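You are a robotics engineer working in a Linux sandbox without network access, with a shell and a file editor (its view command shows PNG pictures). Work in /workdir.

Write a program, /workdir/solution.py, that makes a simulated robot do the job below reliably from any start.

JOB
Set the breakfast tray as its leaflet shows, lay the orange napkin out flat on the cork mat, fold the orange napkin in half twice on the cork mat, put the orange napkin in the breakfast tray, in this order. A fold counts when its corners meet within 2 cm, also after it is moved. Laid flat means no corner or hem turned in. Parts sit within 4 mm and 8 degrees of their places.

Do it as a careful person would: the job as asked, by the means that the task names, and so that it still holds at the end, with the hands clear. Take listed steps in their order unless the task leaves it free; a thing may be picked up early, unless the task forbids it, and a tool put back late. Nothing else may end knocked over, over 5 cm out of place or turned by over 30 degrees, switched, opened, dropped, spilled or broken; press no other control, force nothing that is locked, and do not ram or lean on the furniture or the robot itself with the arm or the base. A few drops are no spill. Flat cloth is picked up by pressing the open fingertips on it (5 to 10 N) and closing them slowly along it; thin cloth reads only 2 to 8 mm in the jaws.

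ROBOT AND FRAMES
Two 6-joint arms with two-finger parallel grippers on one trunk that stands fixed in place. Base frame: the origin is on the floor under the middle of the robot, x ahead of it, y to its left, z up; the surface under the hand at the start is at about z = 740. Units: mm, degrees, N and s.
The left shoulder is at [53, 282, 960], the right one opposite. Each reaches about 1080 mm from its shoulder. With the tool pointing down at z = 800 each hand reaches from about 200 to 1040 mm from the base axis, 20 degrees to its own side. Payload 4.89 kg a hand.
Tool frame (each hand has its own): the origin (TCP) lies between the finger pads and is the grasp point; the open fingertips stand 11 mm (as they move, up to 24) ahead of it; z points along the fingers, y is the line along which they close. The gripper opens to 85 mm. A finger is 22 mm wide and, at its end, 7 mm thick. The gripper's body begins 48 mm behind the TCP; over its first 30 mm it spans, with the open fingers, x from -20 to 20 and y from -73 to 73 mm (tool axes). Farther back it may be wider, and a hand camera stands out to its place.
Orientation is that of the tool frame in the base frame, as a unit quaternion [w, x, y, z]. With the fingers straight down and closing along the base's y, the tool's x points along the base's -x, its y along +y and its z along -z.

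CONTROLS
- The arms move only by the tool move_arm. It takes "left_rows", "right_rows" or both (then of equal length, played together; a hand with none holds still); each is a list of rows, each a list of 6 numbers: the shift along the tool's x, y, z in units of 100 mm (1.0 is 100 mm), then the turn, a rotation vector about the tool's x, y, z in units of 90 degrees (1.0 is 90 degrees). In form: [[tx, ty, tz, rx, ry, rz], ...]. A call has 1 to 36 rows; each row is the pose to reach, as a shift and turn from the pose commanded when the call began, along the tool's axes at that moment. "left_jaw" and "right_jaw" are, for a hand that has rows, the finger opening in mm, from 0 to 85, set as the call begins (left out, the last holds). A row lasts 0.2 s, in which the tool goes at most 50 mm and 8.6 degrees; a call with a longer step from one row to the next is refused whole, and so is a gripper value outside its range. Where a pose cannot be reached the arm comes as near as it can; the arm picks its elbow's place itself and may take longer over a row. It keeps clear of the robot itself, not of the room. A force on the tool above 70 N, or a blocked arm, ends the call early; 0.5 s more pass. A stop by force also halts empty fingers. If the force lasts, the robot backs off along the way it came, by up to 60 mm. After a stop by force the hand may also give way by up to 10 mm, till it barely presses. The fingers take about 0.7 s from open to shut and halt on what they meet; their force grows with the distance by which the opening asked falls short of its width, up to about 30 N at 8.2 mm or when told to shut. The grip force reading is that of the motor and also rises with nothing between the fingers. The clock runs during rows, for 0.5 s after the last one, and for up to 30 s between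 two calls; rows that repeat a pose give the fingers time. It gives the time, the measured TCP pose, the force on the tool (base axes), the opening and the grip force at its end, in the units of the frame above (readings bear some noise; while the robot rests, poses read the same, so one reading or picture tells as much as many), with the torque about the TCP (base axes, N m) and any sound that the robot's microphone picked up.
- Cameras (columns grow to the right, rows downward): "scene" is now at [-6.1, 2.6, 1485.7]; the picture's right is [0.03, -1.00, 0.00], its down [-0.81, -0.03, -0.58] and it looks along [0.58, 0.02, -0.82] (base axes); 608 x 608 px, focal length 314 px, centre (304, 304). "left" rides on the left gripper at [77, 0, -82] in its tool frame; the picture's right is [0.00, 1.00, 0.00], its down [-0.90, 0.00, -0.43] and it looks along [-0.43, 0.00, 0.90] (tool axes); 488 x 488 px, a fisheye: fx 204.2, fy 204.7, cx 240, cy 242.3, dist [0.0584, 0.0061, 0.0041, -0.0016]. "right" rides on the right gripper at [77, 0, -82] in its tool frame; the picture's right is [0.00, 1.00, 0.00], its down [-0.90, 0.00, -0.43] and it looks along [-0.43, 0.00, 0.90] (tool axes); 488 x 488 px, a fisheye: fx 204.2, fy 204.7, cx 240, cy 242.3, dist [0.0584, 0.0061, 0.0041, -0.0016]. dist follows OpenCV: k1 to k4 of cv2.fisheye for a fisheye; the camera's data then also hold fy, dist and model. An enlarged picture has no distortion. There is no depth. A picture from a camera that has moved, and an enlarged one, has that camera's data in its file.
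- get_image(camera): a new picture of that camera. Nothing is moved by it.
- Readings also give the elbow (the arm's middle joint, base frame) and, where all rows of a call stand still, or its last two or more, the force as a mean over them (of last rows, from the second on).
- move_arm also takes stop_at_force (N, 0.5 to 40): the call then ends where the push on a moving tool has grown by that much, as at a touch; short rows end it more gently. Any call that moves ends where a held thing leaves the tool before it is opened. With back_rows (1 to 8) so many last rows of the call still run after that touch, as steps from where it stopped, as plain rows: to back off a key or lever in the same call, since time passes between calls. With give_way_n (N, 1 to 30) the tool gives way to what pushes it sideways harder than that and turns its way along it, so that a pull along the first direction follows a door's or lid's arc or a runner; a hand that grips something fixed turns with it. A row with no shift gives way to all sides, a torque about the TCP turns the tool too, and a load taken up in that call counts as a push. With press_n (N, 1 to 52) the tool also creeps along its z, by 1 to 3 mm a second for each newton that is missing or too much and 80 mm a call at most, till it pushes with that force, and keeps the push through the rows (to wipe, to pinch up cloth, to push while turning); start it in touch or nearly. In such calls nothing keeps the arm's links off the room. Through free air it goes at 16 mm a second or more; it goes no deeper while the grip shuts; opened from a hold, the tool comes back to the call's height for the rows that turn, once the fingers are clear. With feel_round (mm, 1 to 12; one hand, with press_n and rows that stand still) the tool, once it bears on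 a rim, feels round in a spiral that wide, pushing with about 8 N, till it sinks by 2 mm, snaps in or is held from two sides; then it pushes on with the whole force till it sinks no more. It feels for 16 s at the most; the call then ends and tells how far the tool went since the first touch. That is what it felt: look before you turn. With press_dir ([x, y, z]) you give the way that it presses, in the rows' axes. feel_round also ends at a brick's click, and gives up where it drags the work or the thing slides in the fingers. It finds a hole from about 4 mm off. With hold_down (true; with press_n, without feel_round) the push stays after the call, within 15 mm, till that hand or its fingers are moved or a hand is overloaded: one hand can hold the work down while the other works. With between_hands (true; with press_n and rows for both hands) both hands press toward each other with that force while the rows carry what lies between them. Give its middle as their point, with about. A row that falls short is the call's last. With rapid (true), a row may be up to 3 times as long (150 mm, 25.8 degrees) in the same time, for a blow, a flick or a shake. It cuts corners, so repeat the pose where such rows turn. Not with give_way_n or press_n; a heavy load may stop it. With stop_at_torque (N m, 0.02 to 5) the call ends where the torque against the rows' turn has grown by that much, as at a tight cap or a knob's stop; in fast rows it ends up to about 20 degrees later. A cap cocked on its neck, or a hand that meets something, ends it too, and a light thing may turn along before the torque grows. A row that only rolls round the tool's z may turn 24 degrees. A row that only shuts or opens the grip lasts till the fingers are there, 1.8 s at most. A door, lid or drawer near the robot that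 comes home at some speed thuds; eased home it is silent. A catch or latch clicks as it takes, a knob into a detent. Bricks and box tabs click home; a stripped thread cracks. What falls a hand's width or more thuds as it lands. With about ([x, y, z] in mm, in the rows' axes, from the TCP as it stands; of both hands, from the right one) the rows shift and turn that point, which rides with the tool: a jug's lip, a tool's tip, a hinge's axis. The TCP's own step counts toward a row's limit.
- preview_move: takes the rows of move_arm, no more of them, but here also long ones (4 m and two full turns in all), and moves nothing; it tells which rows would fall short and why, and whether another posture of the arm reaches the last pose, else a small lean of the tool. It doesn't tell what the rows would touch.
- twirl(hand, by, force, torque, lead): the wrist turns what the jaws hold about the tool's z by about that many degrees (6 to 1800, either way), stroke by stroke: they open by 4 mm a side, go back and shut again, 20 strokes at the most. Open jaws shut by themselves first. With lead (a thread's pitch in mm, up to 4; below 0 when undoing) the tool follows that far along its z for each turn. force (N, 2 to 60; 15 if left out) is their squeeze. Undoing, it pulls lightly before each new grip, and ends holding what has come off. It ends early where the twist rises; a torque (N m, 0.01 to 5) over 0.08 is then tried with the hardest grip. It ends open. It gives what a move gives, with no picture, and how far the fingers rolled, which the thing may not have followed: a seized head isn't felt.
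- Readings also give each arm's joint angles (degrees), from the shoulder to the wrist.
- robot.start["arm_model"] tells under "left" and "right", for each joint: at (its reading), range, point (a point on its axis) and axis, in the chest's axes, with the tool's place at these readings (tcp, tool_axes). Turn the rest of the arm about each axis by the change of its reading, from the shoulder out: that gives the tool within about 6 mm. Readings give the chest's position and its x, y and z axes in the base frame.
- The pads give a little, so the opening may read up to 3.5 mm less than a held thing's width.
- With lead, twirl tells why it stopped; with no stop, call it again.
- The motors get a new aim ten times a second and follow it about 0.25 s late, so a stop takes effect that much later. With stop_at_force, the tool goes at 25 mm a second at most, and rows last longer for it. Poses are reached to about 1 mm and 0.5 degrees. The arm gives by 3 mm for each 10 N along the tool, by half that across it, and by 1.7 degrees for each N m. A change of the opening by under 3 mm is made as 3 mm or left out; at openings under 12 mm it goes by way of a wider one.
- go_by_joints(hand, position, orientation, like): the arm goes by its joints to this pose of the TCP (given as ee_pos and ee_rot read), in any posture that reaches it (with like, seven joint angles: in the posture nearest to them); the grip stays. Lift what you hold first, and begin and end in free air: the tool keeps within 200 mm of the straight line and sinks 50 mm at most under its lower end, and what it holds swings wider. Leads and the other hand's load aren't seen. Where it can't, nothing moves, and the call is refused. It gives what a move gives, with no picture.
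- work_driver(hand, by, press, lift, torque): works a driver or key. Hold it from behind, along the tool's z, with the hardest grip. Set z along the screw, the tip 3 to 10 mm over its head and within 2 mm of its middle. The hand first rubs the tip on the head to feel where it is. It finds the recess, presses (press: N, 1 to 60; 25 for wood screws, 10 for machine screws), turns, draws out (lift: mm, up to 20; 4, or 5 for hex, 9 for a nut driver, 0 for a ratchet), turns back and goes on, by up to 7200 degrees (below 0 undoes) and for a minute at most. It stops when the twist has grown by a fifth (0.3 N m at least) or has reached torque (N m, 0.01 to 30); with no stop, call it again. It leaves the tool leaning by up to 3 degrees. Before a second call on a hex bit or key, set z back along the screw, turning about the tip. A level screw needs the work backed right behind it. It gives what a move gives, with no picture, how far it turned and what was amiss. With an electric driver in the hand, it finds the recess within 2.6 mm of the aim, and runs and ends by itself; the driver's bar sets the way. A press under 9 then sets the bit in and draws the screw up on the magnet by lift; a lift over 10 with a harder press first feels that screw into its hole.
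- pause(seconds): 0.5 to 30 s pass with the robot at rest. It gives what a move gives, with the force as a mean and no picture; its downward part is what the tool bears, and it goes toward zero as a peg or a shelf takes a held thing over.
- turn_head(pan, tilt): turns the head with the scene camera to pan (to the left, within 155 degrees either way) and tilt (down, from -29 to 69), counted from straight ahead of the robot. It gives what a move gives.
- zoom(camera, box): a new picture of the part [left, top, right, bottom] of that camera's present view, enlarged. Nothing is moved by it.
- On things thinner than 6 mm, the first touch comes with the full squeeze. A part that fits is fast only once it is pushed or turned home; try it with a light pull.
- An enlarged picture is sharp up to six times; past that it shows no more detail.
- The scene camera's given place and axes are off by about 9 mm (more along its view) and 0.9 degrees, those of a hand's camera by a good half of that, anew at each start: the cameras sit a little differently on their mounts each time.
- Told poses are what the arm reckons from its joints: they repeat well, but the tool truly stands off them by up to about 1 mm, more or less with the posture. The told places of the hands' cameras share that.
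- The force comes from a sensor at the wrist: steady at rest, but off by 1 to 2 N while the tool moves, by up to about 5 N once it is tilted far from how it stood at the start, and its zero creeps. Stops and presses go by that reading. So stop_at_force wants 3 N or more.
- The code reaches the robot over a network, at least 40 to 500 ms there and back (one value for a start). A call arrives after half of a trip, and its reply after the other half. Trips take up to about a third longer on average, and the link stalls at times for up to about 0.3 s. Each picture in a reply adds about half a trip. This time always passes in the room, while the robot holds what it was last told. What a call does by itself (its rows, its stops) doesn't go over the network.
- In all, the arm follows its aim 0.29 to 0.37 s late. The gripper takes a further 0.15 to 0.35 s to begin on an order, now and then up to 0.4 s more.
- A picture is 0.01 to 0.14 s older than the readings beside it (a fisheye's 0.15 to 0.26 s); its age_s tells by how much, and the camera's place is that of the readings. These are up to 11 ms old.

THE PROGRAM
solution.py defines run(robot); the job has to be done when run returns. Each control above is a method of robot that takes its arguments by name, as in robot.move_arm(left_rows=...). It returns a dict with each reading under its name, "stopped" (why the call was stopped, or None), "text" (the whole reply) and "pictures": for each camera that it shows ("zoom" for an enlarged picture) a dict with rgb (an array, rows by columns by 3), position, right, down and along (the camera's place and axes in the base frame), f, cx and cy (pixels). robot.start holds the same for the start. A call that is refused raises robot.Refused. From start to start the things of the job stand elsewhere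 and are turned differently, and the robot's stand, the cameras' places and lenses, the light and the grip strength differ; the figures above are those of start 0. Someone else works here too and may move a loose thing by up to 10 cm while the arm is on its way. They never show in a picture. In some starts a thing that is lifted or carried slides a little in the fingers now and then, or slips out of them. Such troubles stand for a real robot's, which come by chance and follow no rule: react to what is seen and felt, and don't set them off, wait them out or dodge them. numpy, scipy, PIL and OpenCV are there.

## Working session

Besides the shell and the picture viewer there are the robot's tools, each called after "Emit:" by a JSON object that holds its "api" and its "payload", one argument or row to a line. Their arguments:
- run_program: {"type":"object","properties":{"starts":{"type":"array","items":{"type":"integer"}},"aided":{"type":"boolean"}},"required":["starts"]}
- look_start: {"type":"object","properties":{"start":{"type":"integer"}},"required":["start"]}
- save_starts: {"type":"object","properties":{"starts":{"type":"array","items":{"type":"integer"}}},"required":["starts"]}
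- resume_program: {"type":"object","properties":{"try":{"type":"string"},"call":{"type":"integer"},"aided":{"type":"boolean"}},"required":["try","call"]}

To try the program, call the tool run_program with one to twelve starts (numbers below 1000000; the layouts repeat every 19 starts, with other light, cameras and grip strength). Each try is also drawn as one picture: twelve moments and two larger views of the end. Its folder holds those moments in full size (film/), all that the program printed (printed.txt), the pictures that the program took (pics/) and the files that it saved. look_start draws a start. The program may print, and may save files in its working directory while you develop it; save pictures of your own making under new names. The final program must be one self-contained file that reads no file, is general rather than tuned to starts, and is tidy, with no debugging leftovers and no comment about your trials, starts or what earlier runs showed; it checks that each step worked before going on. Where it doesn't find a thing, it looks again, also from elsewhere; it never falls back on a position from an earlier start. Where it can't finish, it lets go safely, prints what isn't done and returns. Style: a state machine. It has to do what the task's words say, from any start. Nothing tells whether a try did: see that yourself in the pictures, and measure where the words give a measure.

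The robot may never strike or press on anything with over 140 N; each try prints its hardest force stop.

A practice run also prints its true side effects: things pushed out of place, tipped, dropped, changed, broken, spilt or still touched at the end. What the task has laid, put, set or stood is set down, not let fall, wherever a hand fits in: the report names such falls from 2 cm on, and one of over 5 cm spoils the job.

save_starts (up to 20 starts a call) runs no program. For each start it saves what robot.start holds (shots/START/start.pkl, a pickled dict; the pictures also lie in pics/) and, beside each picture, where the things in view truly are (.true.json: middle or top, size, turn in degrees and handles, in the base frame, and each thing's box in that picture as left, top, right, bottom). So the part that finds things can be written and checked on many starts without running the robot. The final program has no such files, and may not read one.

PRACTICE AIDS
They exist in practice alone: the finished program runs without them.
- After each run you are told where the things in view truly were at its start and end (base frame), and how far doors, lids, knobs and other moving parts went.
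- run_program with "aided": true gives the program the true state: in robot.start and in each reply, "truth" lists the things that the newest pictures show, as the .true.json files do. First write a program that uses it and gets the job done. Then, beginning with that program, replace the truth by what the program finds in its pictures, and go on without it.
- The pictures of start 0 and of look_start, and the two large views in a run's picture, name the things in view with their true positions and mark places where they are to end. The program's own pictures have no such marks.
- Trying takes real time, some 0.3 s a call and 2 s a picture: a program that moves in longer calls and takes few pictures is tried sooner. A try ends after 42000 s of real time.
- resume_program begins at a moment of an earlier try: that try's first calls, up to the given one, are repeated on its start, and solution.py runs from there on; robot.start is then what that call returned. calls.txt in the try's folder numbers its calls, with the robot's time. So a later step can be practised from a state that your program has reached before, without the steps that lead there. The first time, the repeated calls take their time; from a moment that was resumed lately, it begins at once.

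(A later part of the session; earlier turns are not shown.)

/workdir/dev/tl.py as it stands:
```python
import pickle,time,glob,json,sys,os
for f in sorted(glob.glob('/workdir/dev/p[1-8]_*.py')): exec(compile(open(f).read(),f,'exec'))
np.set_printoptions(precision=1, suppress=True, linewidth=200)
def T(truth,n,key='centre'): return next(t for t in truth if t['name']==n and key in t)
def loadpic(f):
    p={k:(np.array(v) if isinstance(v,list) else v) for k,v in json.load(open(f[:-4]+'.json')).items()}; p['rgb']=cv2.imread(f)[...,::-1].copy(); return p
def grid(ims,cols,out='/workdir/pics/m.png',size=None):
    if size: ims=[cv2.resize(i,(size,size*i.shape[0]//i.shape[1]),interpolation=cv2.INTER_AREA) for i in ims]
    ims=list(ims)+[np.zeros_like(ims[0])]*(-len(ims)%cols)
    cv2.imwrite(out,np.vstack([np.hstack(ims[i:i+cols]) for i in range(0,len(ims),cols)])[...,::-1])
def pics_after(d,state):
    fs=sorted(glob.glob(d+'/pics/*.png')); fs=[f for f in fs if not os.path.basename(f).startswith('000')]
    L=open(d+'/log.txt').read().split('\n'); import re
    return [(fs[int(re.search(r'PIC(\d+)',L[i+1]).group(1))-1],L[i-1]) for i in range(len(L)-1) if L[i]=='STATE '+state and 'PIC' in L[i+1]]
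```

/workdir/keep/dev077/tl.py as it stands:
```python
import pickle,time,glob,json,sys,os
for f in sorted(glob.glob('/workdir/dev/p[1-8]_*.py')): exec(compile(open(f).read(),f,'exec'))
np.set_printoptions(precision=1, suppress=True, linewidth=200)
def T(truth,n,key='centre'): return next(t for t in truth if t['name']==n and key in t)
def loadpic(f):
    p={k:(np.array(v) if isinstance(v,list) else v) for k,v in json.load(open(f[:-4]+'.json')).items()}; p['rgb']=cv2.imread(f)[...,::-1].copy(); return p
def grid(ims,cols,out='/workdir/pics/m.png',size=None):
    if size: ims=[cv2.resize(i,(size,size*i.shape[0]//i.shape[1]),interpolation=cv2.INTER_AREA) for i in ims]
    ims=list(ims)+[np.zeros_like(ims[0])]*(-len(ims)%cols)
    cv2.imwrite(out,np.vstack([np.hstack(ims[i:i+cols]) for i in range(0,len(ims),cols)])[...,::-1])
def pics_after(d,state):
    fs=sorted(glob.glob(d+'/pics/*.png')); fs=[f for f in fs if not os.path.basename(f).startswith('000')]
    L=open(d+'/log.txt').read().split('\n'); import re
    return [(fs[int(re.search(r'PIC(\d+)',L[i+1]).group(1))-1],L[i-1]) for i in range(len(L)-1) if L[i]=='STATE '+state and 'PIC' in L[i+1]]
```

Emit:
{"api": "run_program", "payload": {
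  "starts": [323,324,325,327,329,330,331,335,336,337,339,340]
}}

```text
start 323: the program ran to its end; ended at 830 s after 350 calls; force stops 0; side effects: none; picture: runs/080_start323/film.png
truly, at the start (base frame, mm): egg cup middle [620.0, -327.0, 763.0], turned -99.0 degrees; boiled egg middle [646.0, -479.0, 767.0], turned 27.0 degrees; salt pot middle [620.0, -168.0, 768.0], turned 9.0 degrees; pepper pot middle [616.0, -104.0, 768.0], turned 99.0 degrees; little jam jar middle [578.0, -243.0, 762.0], turned 9.0 degrees; orange napkin middle [728.0, 420.0, 760.0], its own corners [[690.0, 433.0, 743.0], [741.0, 335.0, 743.0], [767.0, 536.0, 752.0], [696.0, 510.0, 740.0]], 22% lying open; cork mat top [763.0, 125.0, 743.0], turned -90.0 degrees; breakfast tray top [788.0, -220.0, 746.0], turned -90.0 degrees; egg ring middle [606.0, -402.0, 746.0], turned -90.0 degrees; breakfast tray middle [788.0, -260.0, 752.0], turned -90.0 degrees
truly, at the end (base frame, mm): egg cup middle [868.0, -382.0, 769.0], turned -100.0 degrees; boiled egg middle [868.0, -383.0, 797.0], turned 21.0 degrees; salt pot middle [756.0, -382.0, 774.0], turned 10.0 degrees; pepper pot middle [703.0, -382.0, 774.0], turned 101.0 degrees; little jam jar middle [810.0, -382.0, 768.0], turned 10.0 degrees; orange napkin middle [765.0, -238.0, 749.0], its own corners [[698.0, -164.0, 748.0], [702.0, -167.0, 748.0], [701.0, -167.0, 747.0], [698.0, -168.0, 753.0]], 26% lying open; cork mat top [763.0, 125.0, 743.0], turned -90.0 degrees; breakfast tray top [787.0, -222.0, 746.0], turned -90.0 degrees; rack post middle [643.0, 870.0, 872.0], turned -90.0 degrees

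start 324: the program ran to its end; ended at 584 s after 308 calls; force stops 0; side effects: none; picture: runs/080_start324/film.png
truly, at the start (base frame, mm): egg cup middle [499.0, -271.0, 763.0], turned -81.0 degrees; boiled egg middle [518.0, -383.0, 771.0], turned -94.0 degrees; salt pot middle [513.0, -181.0, 768.0], turned -163.0 degrees; pepper pot middle [530.0, -61.0, 768.0], turned -5.0 degrees; little jam jar middle [514.0, -456.0, 762.0], turned 66.0 degrees; orange napkin middle [657.0, 455.0, 758.0], its own corners [[615.0, 467.0, 745.0], [640.0, 379.0, 741.0], [657.0, 536.0, 756.0], [643.0, 545.0, 741.0]], 20% lying open; cork mat top [663.0, 175.0, 743.0], turned -90.0 degrees; breakfast tray top [688.0, -170.0, 746.0], turned -90.0 degrees; breakfast tray middle [688.0, -210.0, 752.0], turned -90.0 degrees; egg ring middle [518.0, -383.0, 746.0], turned -94.0 degrees; breakfast tray leaflet middle [981.0, -173.0, 873.0], turned -92.0 degrees
truly, at the end (base frame, mm): egg cup middle [766.0, -329.0, 769.0], turned -81.0 degrees; boiled egg middle [766.0, -329.0, 797.0], turned -95.0 degrees; salt pot middle [654.0, -329.0, 774.0], turned -163.0 degrees; pepper pot middle [601.0, -329.0, 774.0], turned -5.0 degrees; little jam jar middle [708.0, -329.0, 768.0], turned 65.0 degrees; orange napkin middle [703.0, -166.0, 749.0], its own corners [[684.0, -71.0, 747.0], [684.0, -72.0, 748.0], [684.0, -68.0, 749.0], [685.0, -71.0, 750.0]], 25% lying open; cork mat top [663.0, 175.0, 743.0], turned -90.0 degrees; breakfast tray top [686.0, -170.0, 746.0], turned -90.0 degrees; egg ring middle [518.0, -382.0, 746.0], turned -94.0 degrees; brownie middle [588.0, -762.0, 762.0], turned -87.0 degrees; rack post middle [613.0, 920.0, 872.0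], turned -90.0 degrees

start 325: the program ran to its end; ended at 634 s after 326 calls; force stops 0; side effects: none; picture: runs/080_start325/film.png
truly, at the start (base frame, mm): egg cup middle [447.0, -327.0, 763.0], turned 118.0 degrees; boiled egg middle [446.0, -642.0, 767.0], turned 97.0 degrees; salt pot middle [469.0, -488.0, 768.0], turned 155.0 degrees; pepper pot middle [407.0, -243.0, 768.0], turned 135.0 degrees; little jam jar middle [456.0, -409.0, 762.0], turned 104.0 degrees; orange napkin middle [592.0, 258.0, 761.0], its own corners [[566.0, 281.0, 741.0], [604.0, 177.0, 743.0], [542.0, 284.0, 741.0], [581.0, 363.0, 741.0]], 19% lying open; cork mat top [613.0, -25.0, 743.0], turned -90.0 degrees; breakfast tray top [638.0, -370.0, 746.0], turned -90.0 degrees; breakfast tray middle [638.0, -410.0, 752.0], turned -90.0 degrees; egg ring middle [456.0, -552.0, 746.0], turned -90.0 degrees; breakfast tray leaflet middle [922.0, -429.0, 873.0], turned -83.0 degrees
truly, at the end (base frame, mm): egg cup middle [719.0, -528.0, 769.0], turned 116.0 degrees; boiled egg middle [719.0, -528.0, 797.0], turned 97.0 degrees; salt pot middle [608.0, -528.0, 774.0], turned 155.0 degrees; pepper pot middle [555.0, -529.0, 774.0], turned 135.0 degrees; little jam jar middle [662.0, -528.0, 768.0], turned 103.0 degrees; orange napkin middle [634.0, -381.0, 750.0], its own corners [[583.0, -296.0, 756.0], [589.0, -302.0, 748.0], [589.0, -298.0, 747.0], [586.0, -298.0, 756.0]], 25% lying open; cork mat top [613.0, -25.0, 743.0], turned -90.0 degrees; breakfast tray top [638.0, -370.0, 746.0], turned -90.0 degrees; rack post middle [493.0, 720.0, 872.0], turned -90.0 degrees; rack post middle [563.0, 720.0, 872.0], turned -90.0 degrees; rack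 post middle [633.0, 720.0, 872.0], turned -90.0 degrees; egg ring middle [456.0, -552.0, 746.0], turned -90.0 degrees; rack post middle [703.0, 720.0, 872.0], turned -90.0 degrees

start 327: the program ran to its end; ended at 1136 s after 538 calls; force stops 0; side effects: none; picture: runs/080_start327/film.png
truly, at the start (base frame, mm): egg cup middle [506.0, -329.0, 763.0], turned -80.0 degrees; boiled egg middle [517.0, -405.0, 771.0], turned -71.0 degrees; salt pot middle [478.0, -104.0, 768.0], turned 72.0 degrees; pepper pot middle [605.0, -482.0, 768.0], turned 123.0 degrees; little jam jar middle [509.0, -222.0, 762.0], turned -91.0 degrees; orange napkin middle [658.0, 467.0, 762.0], its own corners [[655.0, 504.0, 741.0], [620.0, 389.0, 741.0], [645.0, 458.0, 795.0], [721.0, 575.0, 741.0]], 23% lying open; cork mat top [663.0, 125.0, 743.0], turned -90.0 degrees; breakfast tray top [688.0, -220.0, 746.0], turned -90.0 degrees; breakfast tray middle [688.0, -260.0, 752.0], turned -90.0 degrees; egg ring middle [517.0, -405.0, 746.0], turned -71.0 degrees; breakfast tray leaflet middle [961.0, -266.0, 873.0], turned -96.0 degrees
truly, at the end (base frame, mm): egg cup middle [768.0, -381.0, 769.0], turned -79.0 degrees; boiled egg middle [768.0, -381.0, 797.0], turned -72.0 degrees; salt pot middle [656.0, -380.0, 774.0], turned 72.0 degrees; pepper pot middle [602.0, -379.0, 774.0], turned 123.0 degrees; little jam jar middle [709.0, -381.0, 768.0], turned -91.0 degrees; orange napkin middle [666.0, -231.0, 749.0], its own corners [[601.0, -160.0, 747.0], [600.0, -163.0, 747.0], [602.0, -158.0, 761.0], [611.0, -168.0, 754.0]], 26% lying open; cork mat top [663.0, 125.0, 743.0], turned -90.0 degrees; breakfast tray top [687.0, -221.0,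 746.0], turned -90.0 degrees; rack post middle [543.0, 870.0, 872.0], turned -90.0 degrees; egg ring middle [517.0, -406.0, 746.0], turned -71.0 degrees; rack post middle [613.0, 870.0, 872.0], turned -90.0 degrees; brownie middle [588.0, -812.0, 762.0], turned -87.0 degrees

start 329: the program ran to its end; ended at 1073 s after 537 calls; force stops 0; side effects: none; picture: runs/080_start329/film.png
truly, at the start (base frame, mm): egg cup middle [621.0, -342.0, 763.0], turned 27.0 degrees; boiled egg middle [601.0, -432.0, 771.0], turned -120.0 degrees; salt pot middle [612.0, -111.0, 768.0], turned -59.0 degrees; pepper pot middle [629.0, -175.0, 768.0], turned 30.0 degrees; little jam jar middle [602.0, -254.0, 762.0], turned -90.0 degrees; orange napkin middle [739.0, 422.0, 762.0], its own corners [[727.0, 463.0, 741.0], [718.0, 347.0, 740.0], [724.0, 442.0, 770.0], [795.0, 525.0, 741.0]], 20% lying open; cork mat top [763.0, 125.0, 743.0], turned -90.0 degrees; breakfast tray top [788.0, -220.0, 746.0], turned -90.0 degrees; egg ring middle [601.0, -432.0, 746.0], turned -120.0 degrees; breakfast tray middle [788.0, -260.0, 752.0], turned -90.0 degrees
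truly, at the end (base frame, mm): egg cup middle [869.0, -379.0, 769.0], turned 22.0 degrees; boiled egg middle [869.0, -379.0, 797.0], turned -122.0 degrees; salt pot middle [757.0, -379.0, 774.0], turned -59.0 degrees; pepper pot middle [704.0, -378.0, 774.0], turned -129.0 degrees; little jam jar middle [812.0, -380.0, 768.0], turned -91.0 degrees; orange napkin middle [790.0, -212.0, 749.0], its own corners [[753.0, -117.0, 747.0], [754.0, -119.0, 748.0], [753.0, -122.0, 749.0], [756.0, -129.0, 758.0]], 26% lying open; cork mat top [763.0, 125.0, 743.0], turned -90.0 degrees; breakfast tray top [788.0, -220.0, 746.0], turned -90.0 degrees; egg ring middle [601.0, -432.0, 746.0], turned -120.0 degrees; rack post middle [643.0, 870.0, 872.0], turned -90.0 degrees

start 330: the program ran to its end; ended at 1133 s after 503 calls; force stops 0; side effects: none; picture: runs/080_start330/film.png
truly, at the start (base frame, mm): egg cup middle [556.0, -425.0, 763.0], turned -90.0 degrees; boiled egg middle [548.0, -316.0, 767.0], turned 102.0 degrees; salt pot middle [523.0, -228.0, 768.0], turned -170.0 degrees; pepper pot middle [577.0, -231.0, 768.0], turned 34.0 degrees; little jam jar middle [612.0, -628.0, 762.0], turned -178.0 degrees; orange napkin middle [715.0, 349.0, 760.0], its own corners [[705.0, 367.0, 741.0], [676.0, 255.0, 743.0], [681.0, 329.0, 787.0], [772.0, 451.0, 741.0]], 22% lying open; cork mat top [713.0, 25.0, 743.0], turned -90.0 degrees; breakfast tray top [738.0, -320.0, 746.0], turned -90.0 degrees; breakfast tray middle [738.0, -360.0, 752.0], turned -90.0 degrees; egg ring middle [556.0, -502.0, 746.0], turned -90.0 degrees; breakfast tray leaflet middle [1018.0, -344.0, 873.0], turned -93.0 degrees
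truly, at the end (base frame, mm): egg cup middle [818.0, -480.0, 769.0], turned -89.0 degrees; boiled egg middle [818.0, -480.0, 797.0], turned 102.0 degrees; salt pot middle [706.0, -479.0, 774.0], turned -170.0 degrees; pepper pot middle [653.0, -479.0, 774.0], turned 34.0 degrees; little jam jar middle [760.0, -479.0, 768.0], turned -178.0 degrees; orange napkin middle [737.0, -309.0, 749.0], its own corners [[702.0, -218.0, 748.0], [700.0, -218.0, 747.0], [702.0, -222.0, 753.0], [700.0, -217.0, 757.0]], 27% lying open; cork mat top [713.0, 25.0, 743.0], turned -90.0 degrees; breakfast tray top [738.0, -320.0, 746.0], turned -90.0 degrees; rack post middle [593.0, 770.0, 872.0], turned -90.0 degrees; rack post middle [663.0, 770.0, 872.0], turned -90.0 degrees; egg ring middle [556.0, -502.0, 746.0], turned -90.0 degrees; rack post middle [733.0, 770.0, 872.0], turned -90.0 degrees

start 331: the program ran to its end; ended at 522 s after 282 calls; force stops 0; side effects: none; picture: runs/080_start331/film.png
truly, at the start (base frame, mm): egg cup middle [520.0, -323.0, 763.0], turned -87.0 degrees; boiled egg middle [601.0, -479.0, 767.0], turned 123.0 degrees; salt pot middle [511.0, -108.0, 768.0], turned 157.0 degrees; pepper pot middle [503.0, -186.0, 768.0], turned -158.0 degrees; little jam jar middle [469.0, -261.0, 762.0], turned 178.0 degrees; orange napkin middle [660.0, 465.0, 761.0], its own corners [[627.0, 489.0, 742.0], [660.0, 382.0, 741.0], [742.0, 443.0, 750.0], [662.0, 570.0, 741.0]], 22% lying open; cork mat top [663.0, 125.0, 743.0], turned -90.0 degrees; breakfast tray top [688.0, -220.0, 746.0], turned -90.0 degrees; breakfast tray middle [688.0, -260.0, 752.0], turned -90.0 degrees; egg ring middle [506.0, -402.0, 746.0],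 turned -90.0 degrees
truly, at the end (base frame, mm): egg cup middle [769.0, -379.0, 769.0], turned -97.0 degrees; boiled egg middle [769.0, -378.0, 797.0], turned 123.0 degrees; salt pot middle [659.0, -380.0, 774.0], turned 158.0 degrees; pepper pot middle [604.0, -380.0, 774.0], turned -157.0 degrees; little jam jar middle [712.0, -379.0, 768.0], turned 178.0 degrees; orange napkin middle [681.0, -219.0, 749.0], its own corners [[629.0, -138.0, 749.0], [632.0, -135.0, 748.0], [630.0, -134.0, 748.0], [630.0, -137.0, 750.0]], 26% lying open; cork mat top [663.0, 125.0, 743.0], turned -90.0 degrees; breakfast tray top [688.0, -220.0, 746.0], turned -90.0 degrees; rack post middle [543.0, 870.0, 872.0], turned -90.0 degrees; egg ring middle [506.0, -402.0, 746.0], turned -90.0 degrees; rack post middle [613.0, 870.0, 872.0], turned -90.0 degrees; brownie middle [588.0, -812.0, 762.0], turned -87.0 degrees

start 335: the program ran to its end; ended at 622 s after 320 calls; force stops 0; side effects: bt napkin on the floor; picture: runs/080_start335/film.png
truly, at the start (base frame, mm): egg cup middle [635.0, -317.0, 763.0], turned -136.0 degrees; boiled egg middle [649.0, -492.0, 767.0], turned 72.0 degrees; salt pot middle [673.0, -117.0, 768.0], turned -19.0 degrees; pepper pot middle [612.0, -147.0, 768.0], turned 69.0 degrees; little jam jar middle [676.0, -193.0, 762.0], turned -30.0 degrees; orange napkin middle [791.0, 414.0, 759.0], its own corners [[752.0, 440.0, 741.0], [764.0, 333.0, 743.0], [877.0, 357.0, 750.0], [798.0, 519.0, 741.0]], 27% lying open; cork mat top [813.0, 125.0, 743.0], turned -90.0 degrees; breakfast tray top [838.0, -220.0, 746.0], turned -90.0 degrees; egg ring middle [656.0, -402.0, 746.0], turned -90.0 degrees; breakfast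 tray middle [838.0, -260.0, 752.0], turned -90.0 degrees
truly, at the end (base frame, mm): egg cup middle [917.0, -383.0, 769.0], turned -136.0 degrees; boiled egg middle [917.0, -382.0, 797.0], turned 73.0 degrees; salt pot middle [804.0, -383.0, 774.0], turned -17.0 degrees; pepper pot middle [809.0, -72.0, 770.0], turned 89.0 degrees; little jam jar middle [857.0, -385.0, 773.0], turned -9.0 degrees; orange napkin middle [621.0, 120.0, 12.0], its own corners [[599.0, -24.0, 1.0], [553.0, 50.0, 1.0], [658.0, 287.0, 2.0], [620.0, 159.0, 0.0]], 29% lying open; cork mat top [813.0, 125.0, 743.0], turned -90.0 degrees; breakfast tray top [836.0, -223.0, 746.0], turned -90.0 degrees
Stopped: could not find the napkin. Not done: lay the napkin out flat, fold the napkin twice, put the napkin in the tray.

start 336: the program ran to its end; ended at 808 s after 330 calls; force stops 0; side effects: none; picture: runs/080_start336/film.png
truly, at the start (base frame, mm): egg cup middle [676.0, -323.0, 763.0], turned -90.0 degrees; boiled egg middle [697.0, -495.0, 767.0], turned 25.0 degrees; salt pot middle [614.0, -178.0, 768.0], turned -75.0 degrees; pepper pot middle [650.0, -85.0, 768.0], turned -9.0 degrees; little jam jar middle [674.0, -253.0, 762.0], turned -64.0 degrees; orange napkin middle [879.0, 426.0, 762.0], its own corners [[844.0, 438.0, 743.0], [888.0, 346.0, 742.0], [842.0, 396.0, 780.0], [838.0, 506.0, 741.0]], 18% lying open; cork mat top [813.0, 125.0, 743.0], turned -90.0 degrees; breakfast tray top [838.0, -220.0, 746.0], turned -90.0 degrees; egg ring middle [656.0, -402.0, 746.0], turned -90.0 degrees; breakfast tray middle [838.0, -260.0, 752.0], turned -90.0 degrees
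truly, at the end (base frame, mm): egg cup middle [919.0, -379.0, 769.0], turned -133.0 degrees; boiled egg middle [919.0, -379.0, 797.0], turned 25.0 degrees; salt pot middle [806.0, -380.0, 774.0], turned -76.0 degrees; pepper pot middle [754.0, -379.0, 774.0], turned -10.0 degrees; little jam jar middle [861.0, -378.0, 768.0], turned -64.0 degrees; orange napkin middle [821.0, -230.0, 749.0], its own corners [[759.0, -155.0, 752.0], [757.0, -153.0, 751.0], [758.0, -155.0, 748.0], [760.0, -155.0, 747.0]], 26% lying open; cork mat top [813.0, 125.0, 743.0], turned -90.0 degrees; breakfast tray top [838.0, -220.0, 746.0], turned -90.0 degrees

start 337: the program ran to its end; ended at 1203 s after 571 calls; force stops 0; side effects: none; picture: runs/080_start337/film.png
truly, at the start (base frame, mm): egg cup middle [248.0, -669.0, 763.0], turned -108.0 degrees; boiled egg middle [295.0, -572.0, 767.0], turned 139.0 degrees; salt pot middle [380.0, -494.0, 768.0], turned -135.0 degrees; pepper pot middle [352.0, -542.0, 768.0], turned -121.0 degrees; little jam jar middle [320.0, -634.0, 762.0], turned -144.0 degrees; orange napkin middle [854.0, -250.0, 763.0], its own corners [[865.0, -211.0, 741.0], [785.0, -297.0, 743.0], [850.0, -216.0, 767.0], [958.0, -195.0, 741.0]], 20% lying open; cork mat top [663.0, -486.0, 743.0], turned -135.0 degrees; breakfast tray top [437.0, -748.0, 746.0], turned -135.0 degrees; egg ring middle [180.0, -748.0, 746.0], turned -135.0 degrees; breakfast tray middle [409.0, -776.0, 752.0], turned -135.0 degrees; lemon square middle [18.0, -1167.0, 762.0], turned -137.0 degrees; brownie middle [-52.0, -1096.0, 762.0], turned -132.0 degrees; breakfast tray leaflet middle [596.0, -1009.0, 873.0], turned -132.0 degrees
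truly, at the end (base frame, mm): egg cup middle [380.0, -918.0, 769.0], turned -109.0 degrees; boiled egg middle [379.0, -918.0, 797.0], turned 119.0 degrees; salt pot middle [300.0, -838.0, 774.0], turned -105.0 degrees; pepper pot middle [263.0, -801.0, 774.0], turned -137.0 degrees; little jam jar middle [339.0, -875.0, 768.0], turned -145.0 degrees; orange napkin middle [437.0, -744.0, 750.0], its own corners [[476.0, -654.0, 752.0], [476.0, -655.0, 748.0], [478.0, -654.0, 747.0], [474.0, -664.0, 755.0]], 26% lying open; cork mat top [663.0, -486.0, 743.0], turned -135.0 degrees; breakfast tray top [436.0, -747.0, 746.0], turned -135.0 degrees; egg ring middle [180.0, -748.0, 746.0], turned -135.0 degrees; breakfast tray middle [407.0, -776.0, 752.0], turned -135.0 degrees

start 339: the program ran to its end; ended at 927 s after 417 calls; force stops 0; side effects: none; picture: runs/080_start339/film.png
truly, at the start (base frame, mm): egg cup middle [662.0, -384.0, 763.0], turned -93.0 degrees; boiled egg middle [661.0, -506.0, 771.0], turned -78.0 degrees; salt pot middle [605.0, -87.0, 768.0], turned -94.0 degrees; pepper pot middle [677.0, -232.0, 768.0], turned 162.0 degrees; little jam jar middle [641.0, -306.0, 762.0], turned -81.0 degrees; orange napkin middle [854.0, 369.0, 760.0], its own corners [[823.0, 384.0, 741.0], [879.0, 289.0, 741.0], [840.0, 369.0, 776.0], [837.0, 489.0, 741.0]], 23% lying open; cork mat top [813.0, 75.0, 743.0], turned -90.0 degrees; breakfast tray top [838.0, -270.0, 746.0], turned -90.0 degrees; egg ring middle [661.0, -506.0, 746.0], turned -78.0 degrees; breakfast tray middle [838.0, -310.0, 752.0], turned -90.0 degrees
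truly, at the end (base frame, mm): egg cup middle [917.0, -430.0, 769.0], turned -93.0 degrees; boiled egg middle [918.0, -430.0, 797.0], turned -77.0 degrees; salt pot middle [806.0, -429.0, 774.0], turned -93.0 degrees; pepper pot middle [752.0, -428.0, 774.0], turned 162.0 degrees; little jam jar middle [859.0, -429.0, 768.0], turned -83.0 degrees; orange napkin middle [813.0, -283.0, 749.0], its own corners [[750.0, -205.0, 757.0], [753.0, -208.0, 755.0], [750.0, -208.0, 749.0], [749.0, -210.0, 747.0]], 26% lying open; cork mat top [813.0, 75.0, 743.0], turned -90.0 degrees; breakfast tray top [837.0, -270.0, 746.0], turned -90.0 degrees; rack post middle [693.0, 820.0, 872.0], turned -90.0 degrees; egg ring middle [661.0, -507.0, 746.0], turned -77.0 degrees

start 340: the program ran to its end; ended at 723 s after 332 calls; force stops 0; side effects: none; picture: runs/080_start340/film.png
truly, at the start (base frame, mm): egg cup middle [545.0, -355.0, 763.0], turned -94.0 degrees; boiled egg middle [585.0, -555.0, 767.0], turned 112.0 degrees; salt pot middle [558.0, -160.0, 768.0], turned 160.0 degrees; pepper pot middle [528.0, -221.0, 768.0], turned -87.0 degrees; little jam jar middle [541.0, -290.0, 762.0], turned -92.0 degrees; orange napkin middle [702.0, 375.0, 759.0], its own corners [[662.0, 389.0, 741.0], [683.0, 289.0, 742.0], [725.0, 470.0, 754.0], [678.0, 458.0, 741.0]], 22% lying open; cork mat top [713.0, 75.0, 743.0], turned -90.0 degrees; breakfast tray top [738.0, -270.0, 746.0], turned -90.0 degrees; egg ring middle [556.0, -452.0, 746.0], turned -90.0 degrees; breakfast tray middle [738.0, -310.0, 752.0], turned -90.0 degrees
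truly, at the end (base frame, mm): egg cup middle [819.0, -428.0, 769.0], turned -55.0 degrees; boiled egg middle [820.0, -428.0, 797.0], turned 112.0 degrees; salt pot middle [708.0, -428.0, 774.0], turned 160.0 degrees; pepper pot middle [655.0, -429.0, 774.0], turned -87.0 degrees; little jam jar middle [761.0, -428.0, 768.0], turned -56.0 degrees; orange napkin middle [725.0, -278.0, 749.0], its own corners [[670.0, -199.0, 747.0], [664.0, -199.0, 748.0], [662.0, -201.0, 748.0], [671.0, -199.0, 747.0]], 26% lying open; cork mat top [713.0, 75.0, 743.0], turned -90.0 degrees; breakfast tray top [738.0, -270.0, 746.0], turned -90.0 degrees; rack post middle [593.0, 820.0, 872.0], turned -90.0 degrees; rack post middle [663.0, 820.0, 872.0], turned -90.0 degrees; egg ring middle [556.0, -452.0, 746.0], turned -90.0 degrees
```

```bash
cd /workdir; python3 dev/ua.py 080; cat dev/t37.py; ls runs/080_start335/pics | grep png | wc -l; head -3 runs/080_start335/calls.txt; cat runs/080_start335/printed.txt
```

```text
323 23 23 29 37 46 61 46 76 71 70 105 53 29 29 27
324 20 21 27 39 48 76 76 67 103 53 28 28 27
325 20 21 21 34 43 75 68 97 97 49 26 26 25
327 24 24 38 52 66 67 69 103 53 28 28 28 52 52 80 82 72 105 105 84 75 105 105 105 70 105 53 28 28 28
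329 20 20 28 38 46 69 69 68 99 101 51 27 26 27 26 57 51 74 74 100 101 51 27 27 26 26
330 21 21 27 37 25 35 32 51 32 40 55 39 47 50 61 61 60 93 93 60 93 93 47 24 24 27
331 21 21 31 60 56 58 97 49 26 26 25
335 26 26 33 44 35 33 41 47 46 46
336 19 19 38 63 64 67 106 87 86 76 109 109 56 30 30 27
337 20 20 24 21 40 69 70 72 102 52 28 27 32 28 61 63 67 99 100 100 72 102 103 72 102 103 53 27 27 26 26 27
339 23 24 37 57 50 65 49 78 79 71 104 104 104 70 104 54 29 29 27
340 22 22 30 43 49 51 100 50 27 27 25
exec(open('/workdir/dev/t35.py').read().split("def one")[0])
ims=[]
d='/workdir/runs/%s'%sys.argv[1]; lo=int(sys.argv[2]); hi=int(sys.argv[3])
for f in sorted(glob.glob(d+'/pics/*_zoom.png')):
    k=int(os.path.basename(f).split('_')[0])
    if not lo<=k<=hi: continue
    p=loadpic(f); v=View(p); c=v.on_plane(np.array([244.,244.]),MAT_Z); 
    if v.position[2]>1000:
        cl=find_cloth(v,c,330)
        if not cl: continue
        pl=Plan(cl.centre,210,1.6); im=v.sample(np.float32(p['rgb']),pl.points).transpose(1,0,2)[::-1,::-1]
    elif len(sys.argv)>4: im=p['rgb']
    else: continue
    im=cv2.resize(np.uint8(np.clip(im*1.2,0,255)),(200,200),interpolation=cv2.INTER_AREA); cv2.putText(im,'%d'%k,(2,14),0,.5,(255,255,255),1); ims.append(im)
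grid(ims,7)
78
1 3.5 s move_arm
2 3.6 s get_image
3 7.8 s move_arm
Stopped: could not find the napkin. Not done: lay the napkin out flat, fold the napkin twice, put the napkin in the tray.
```

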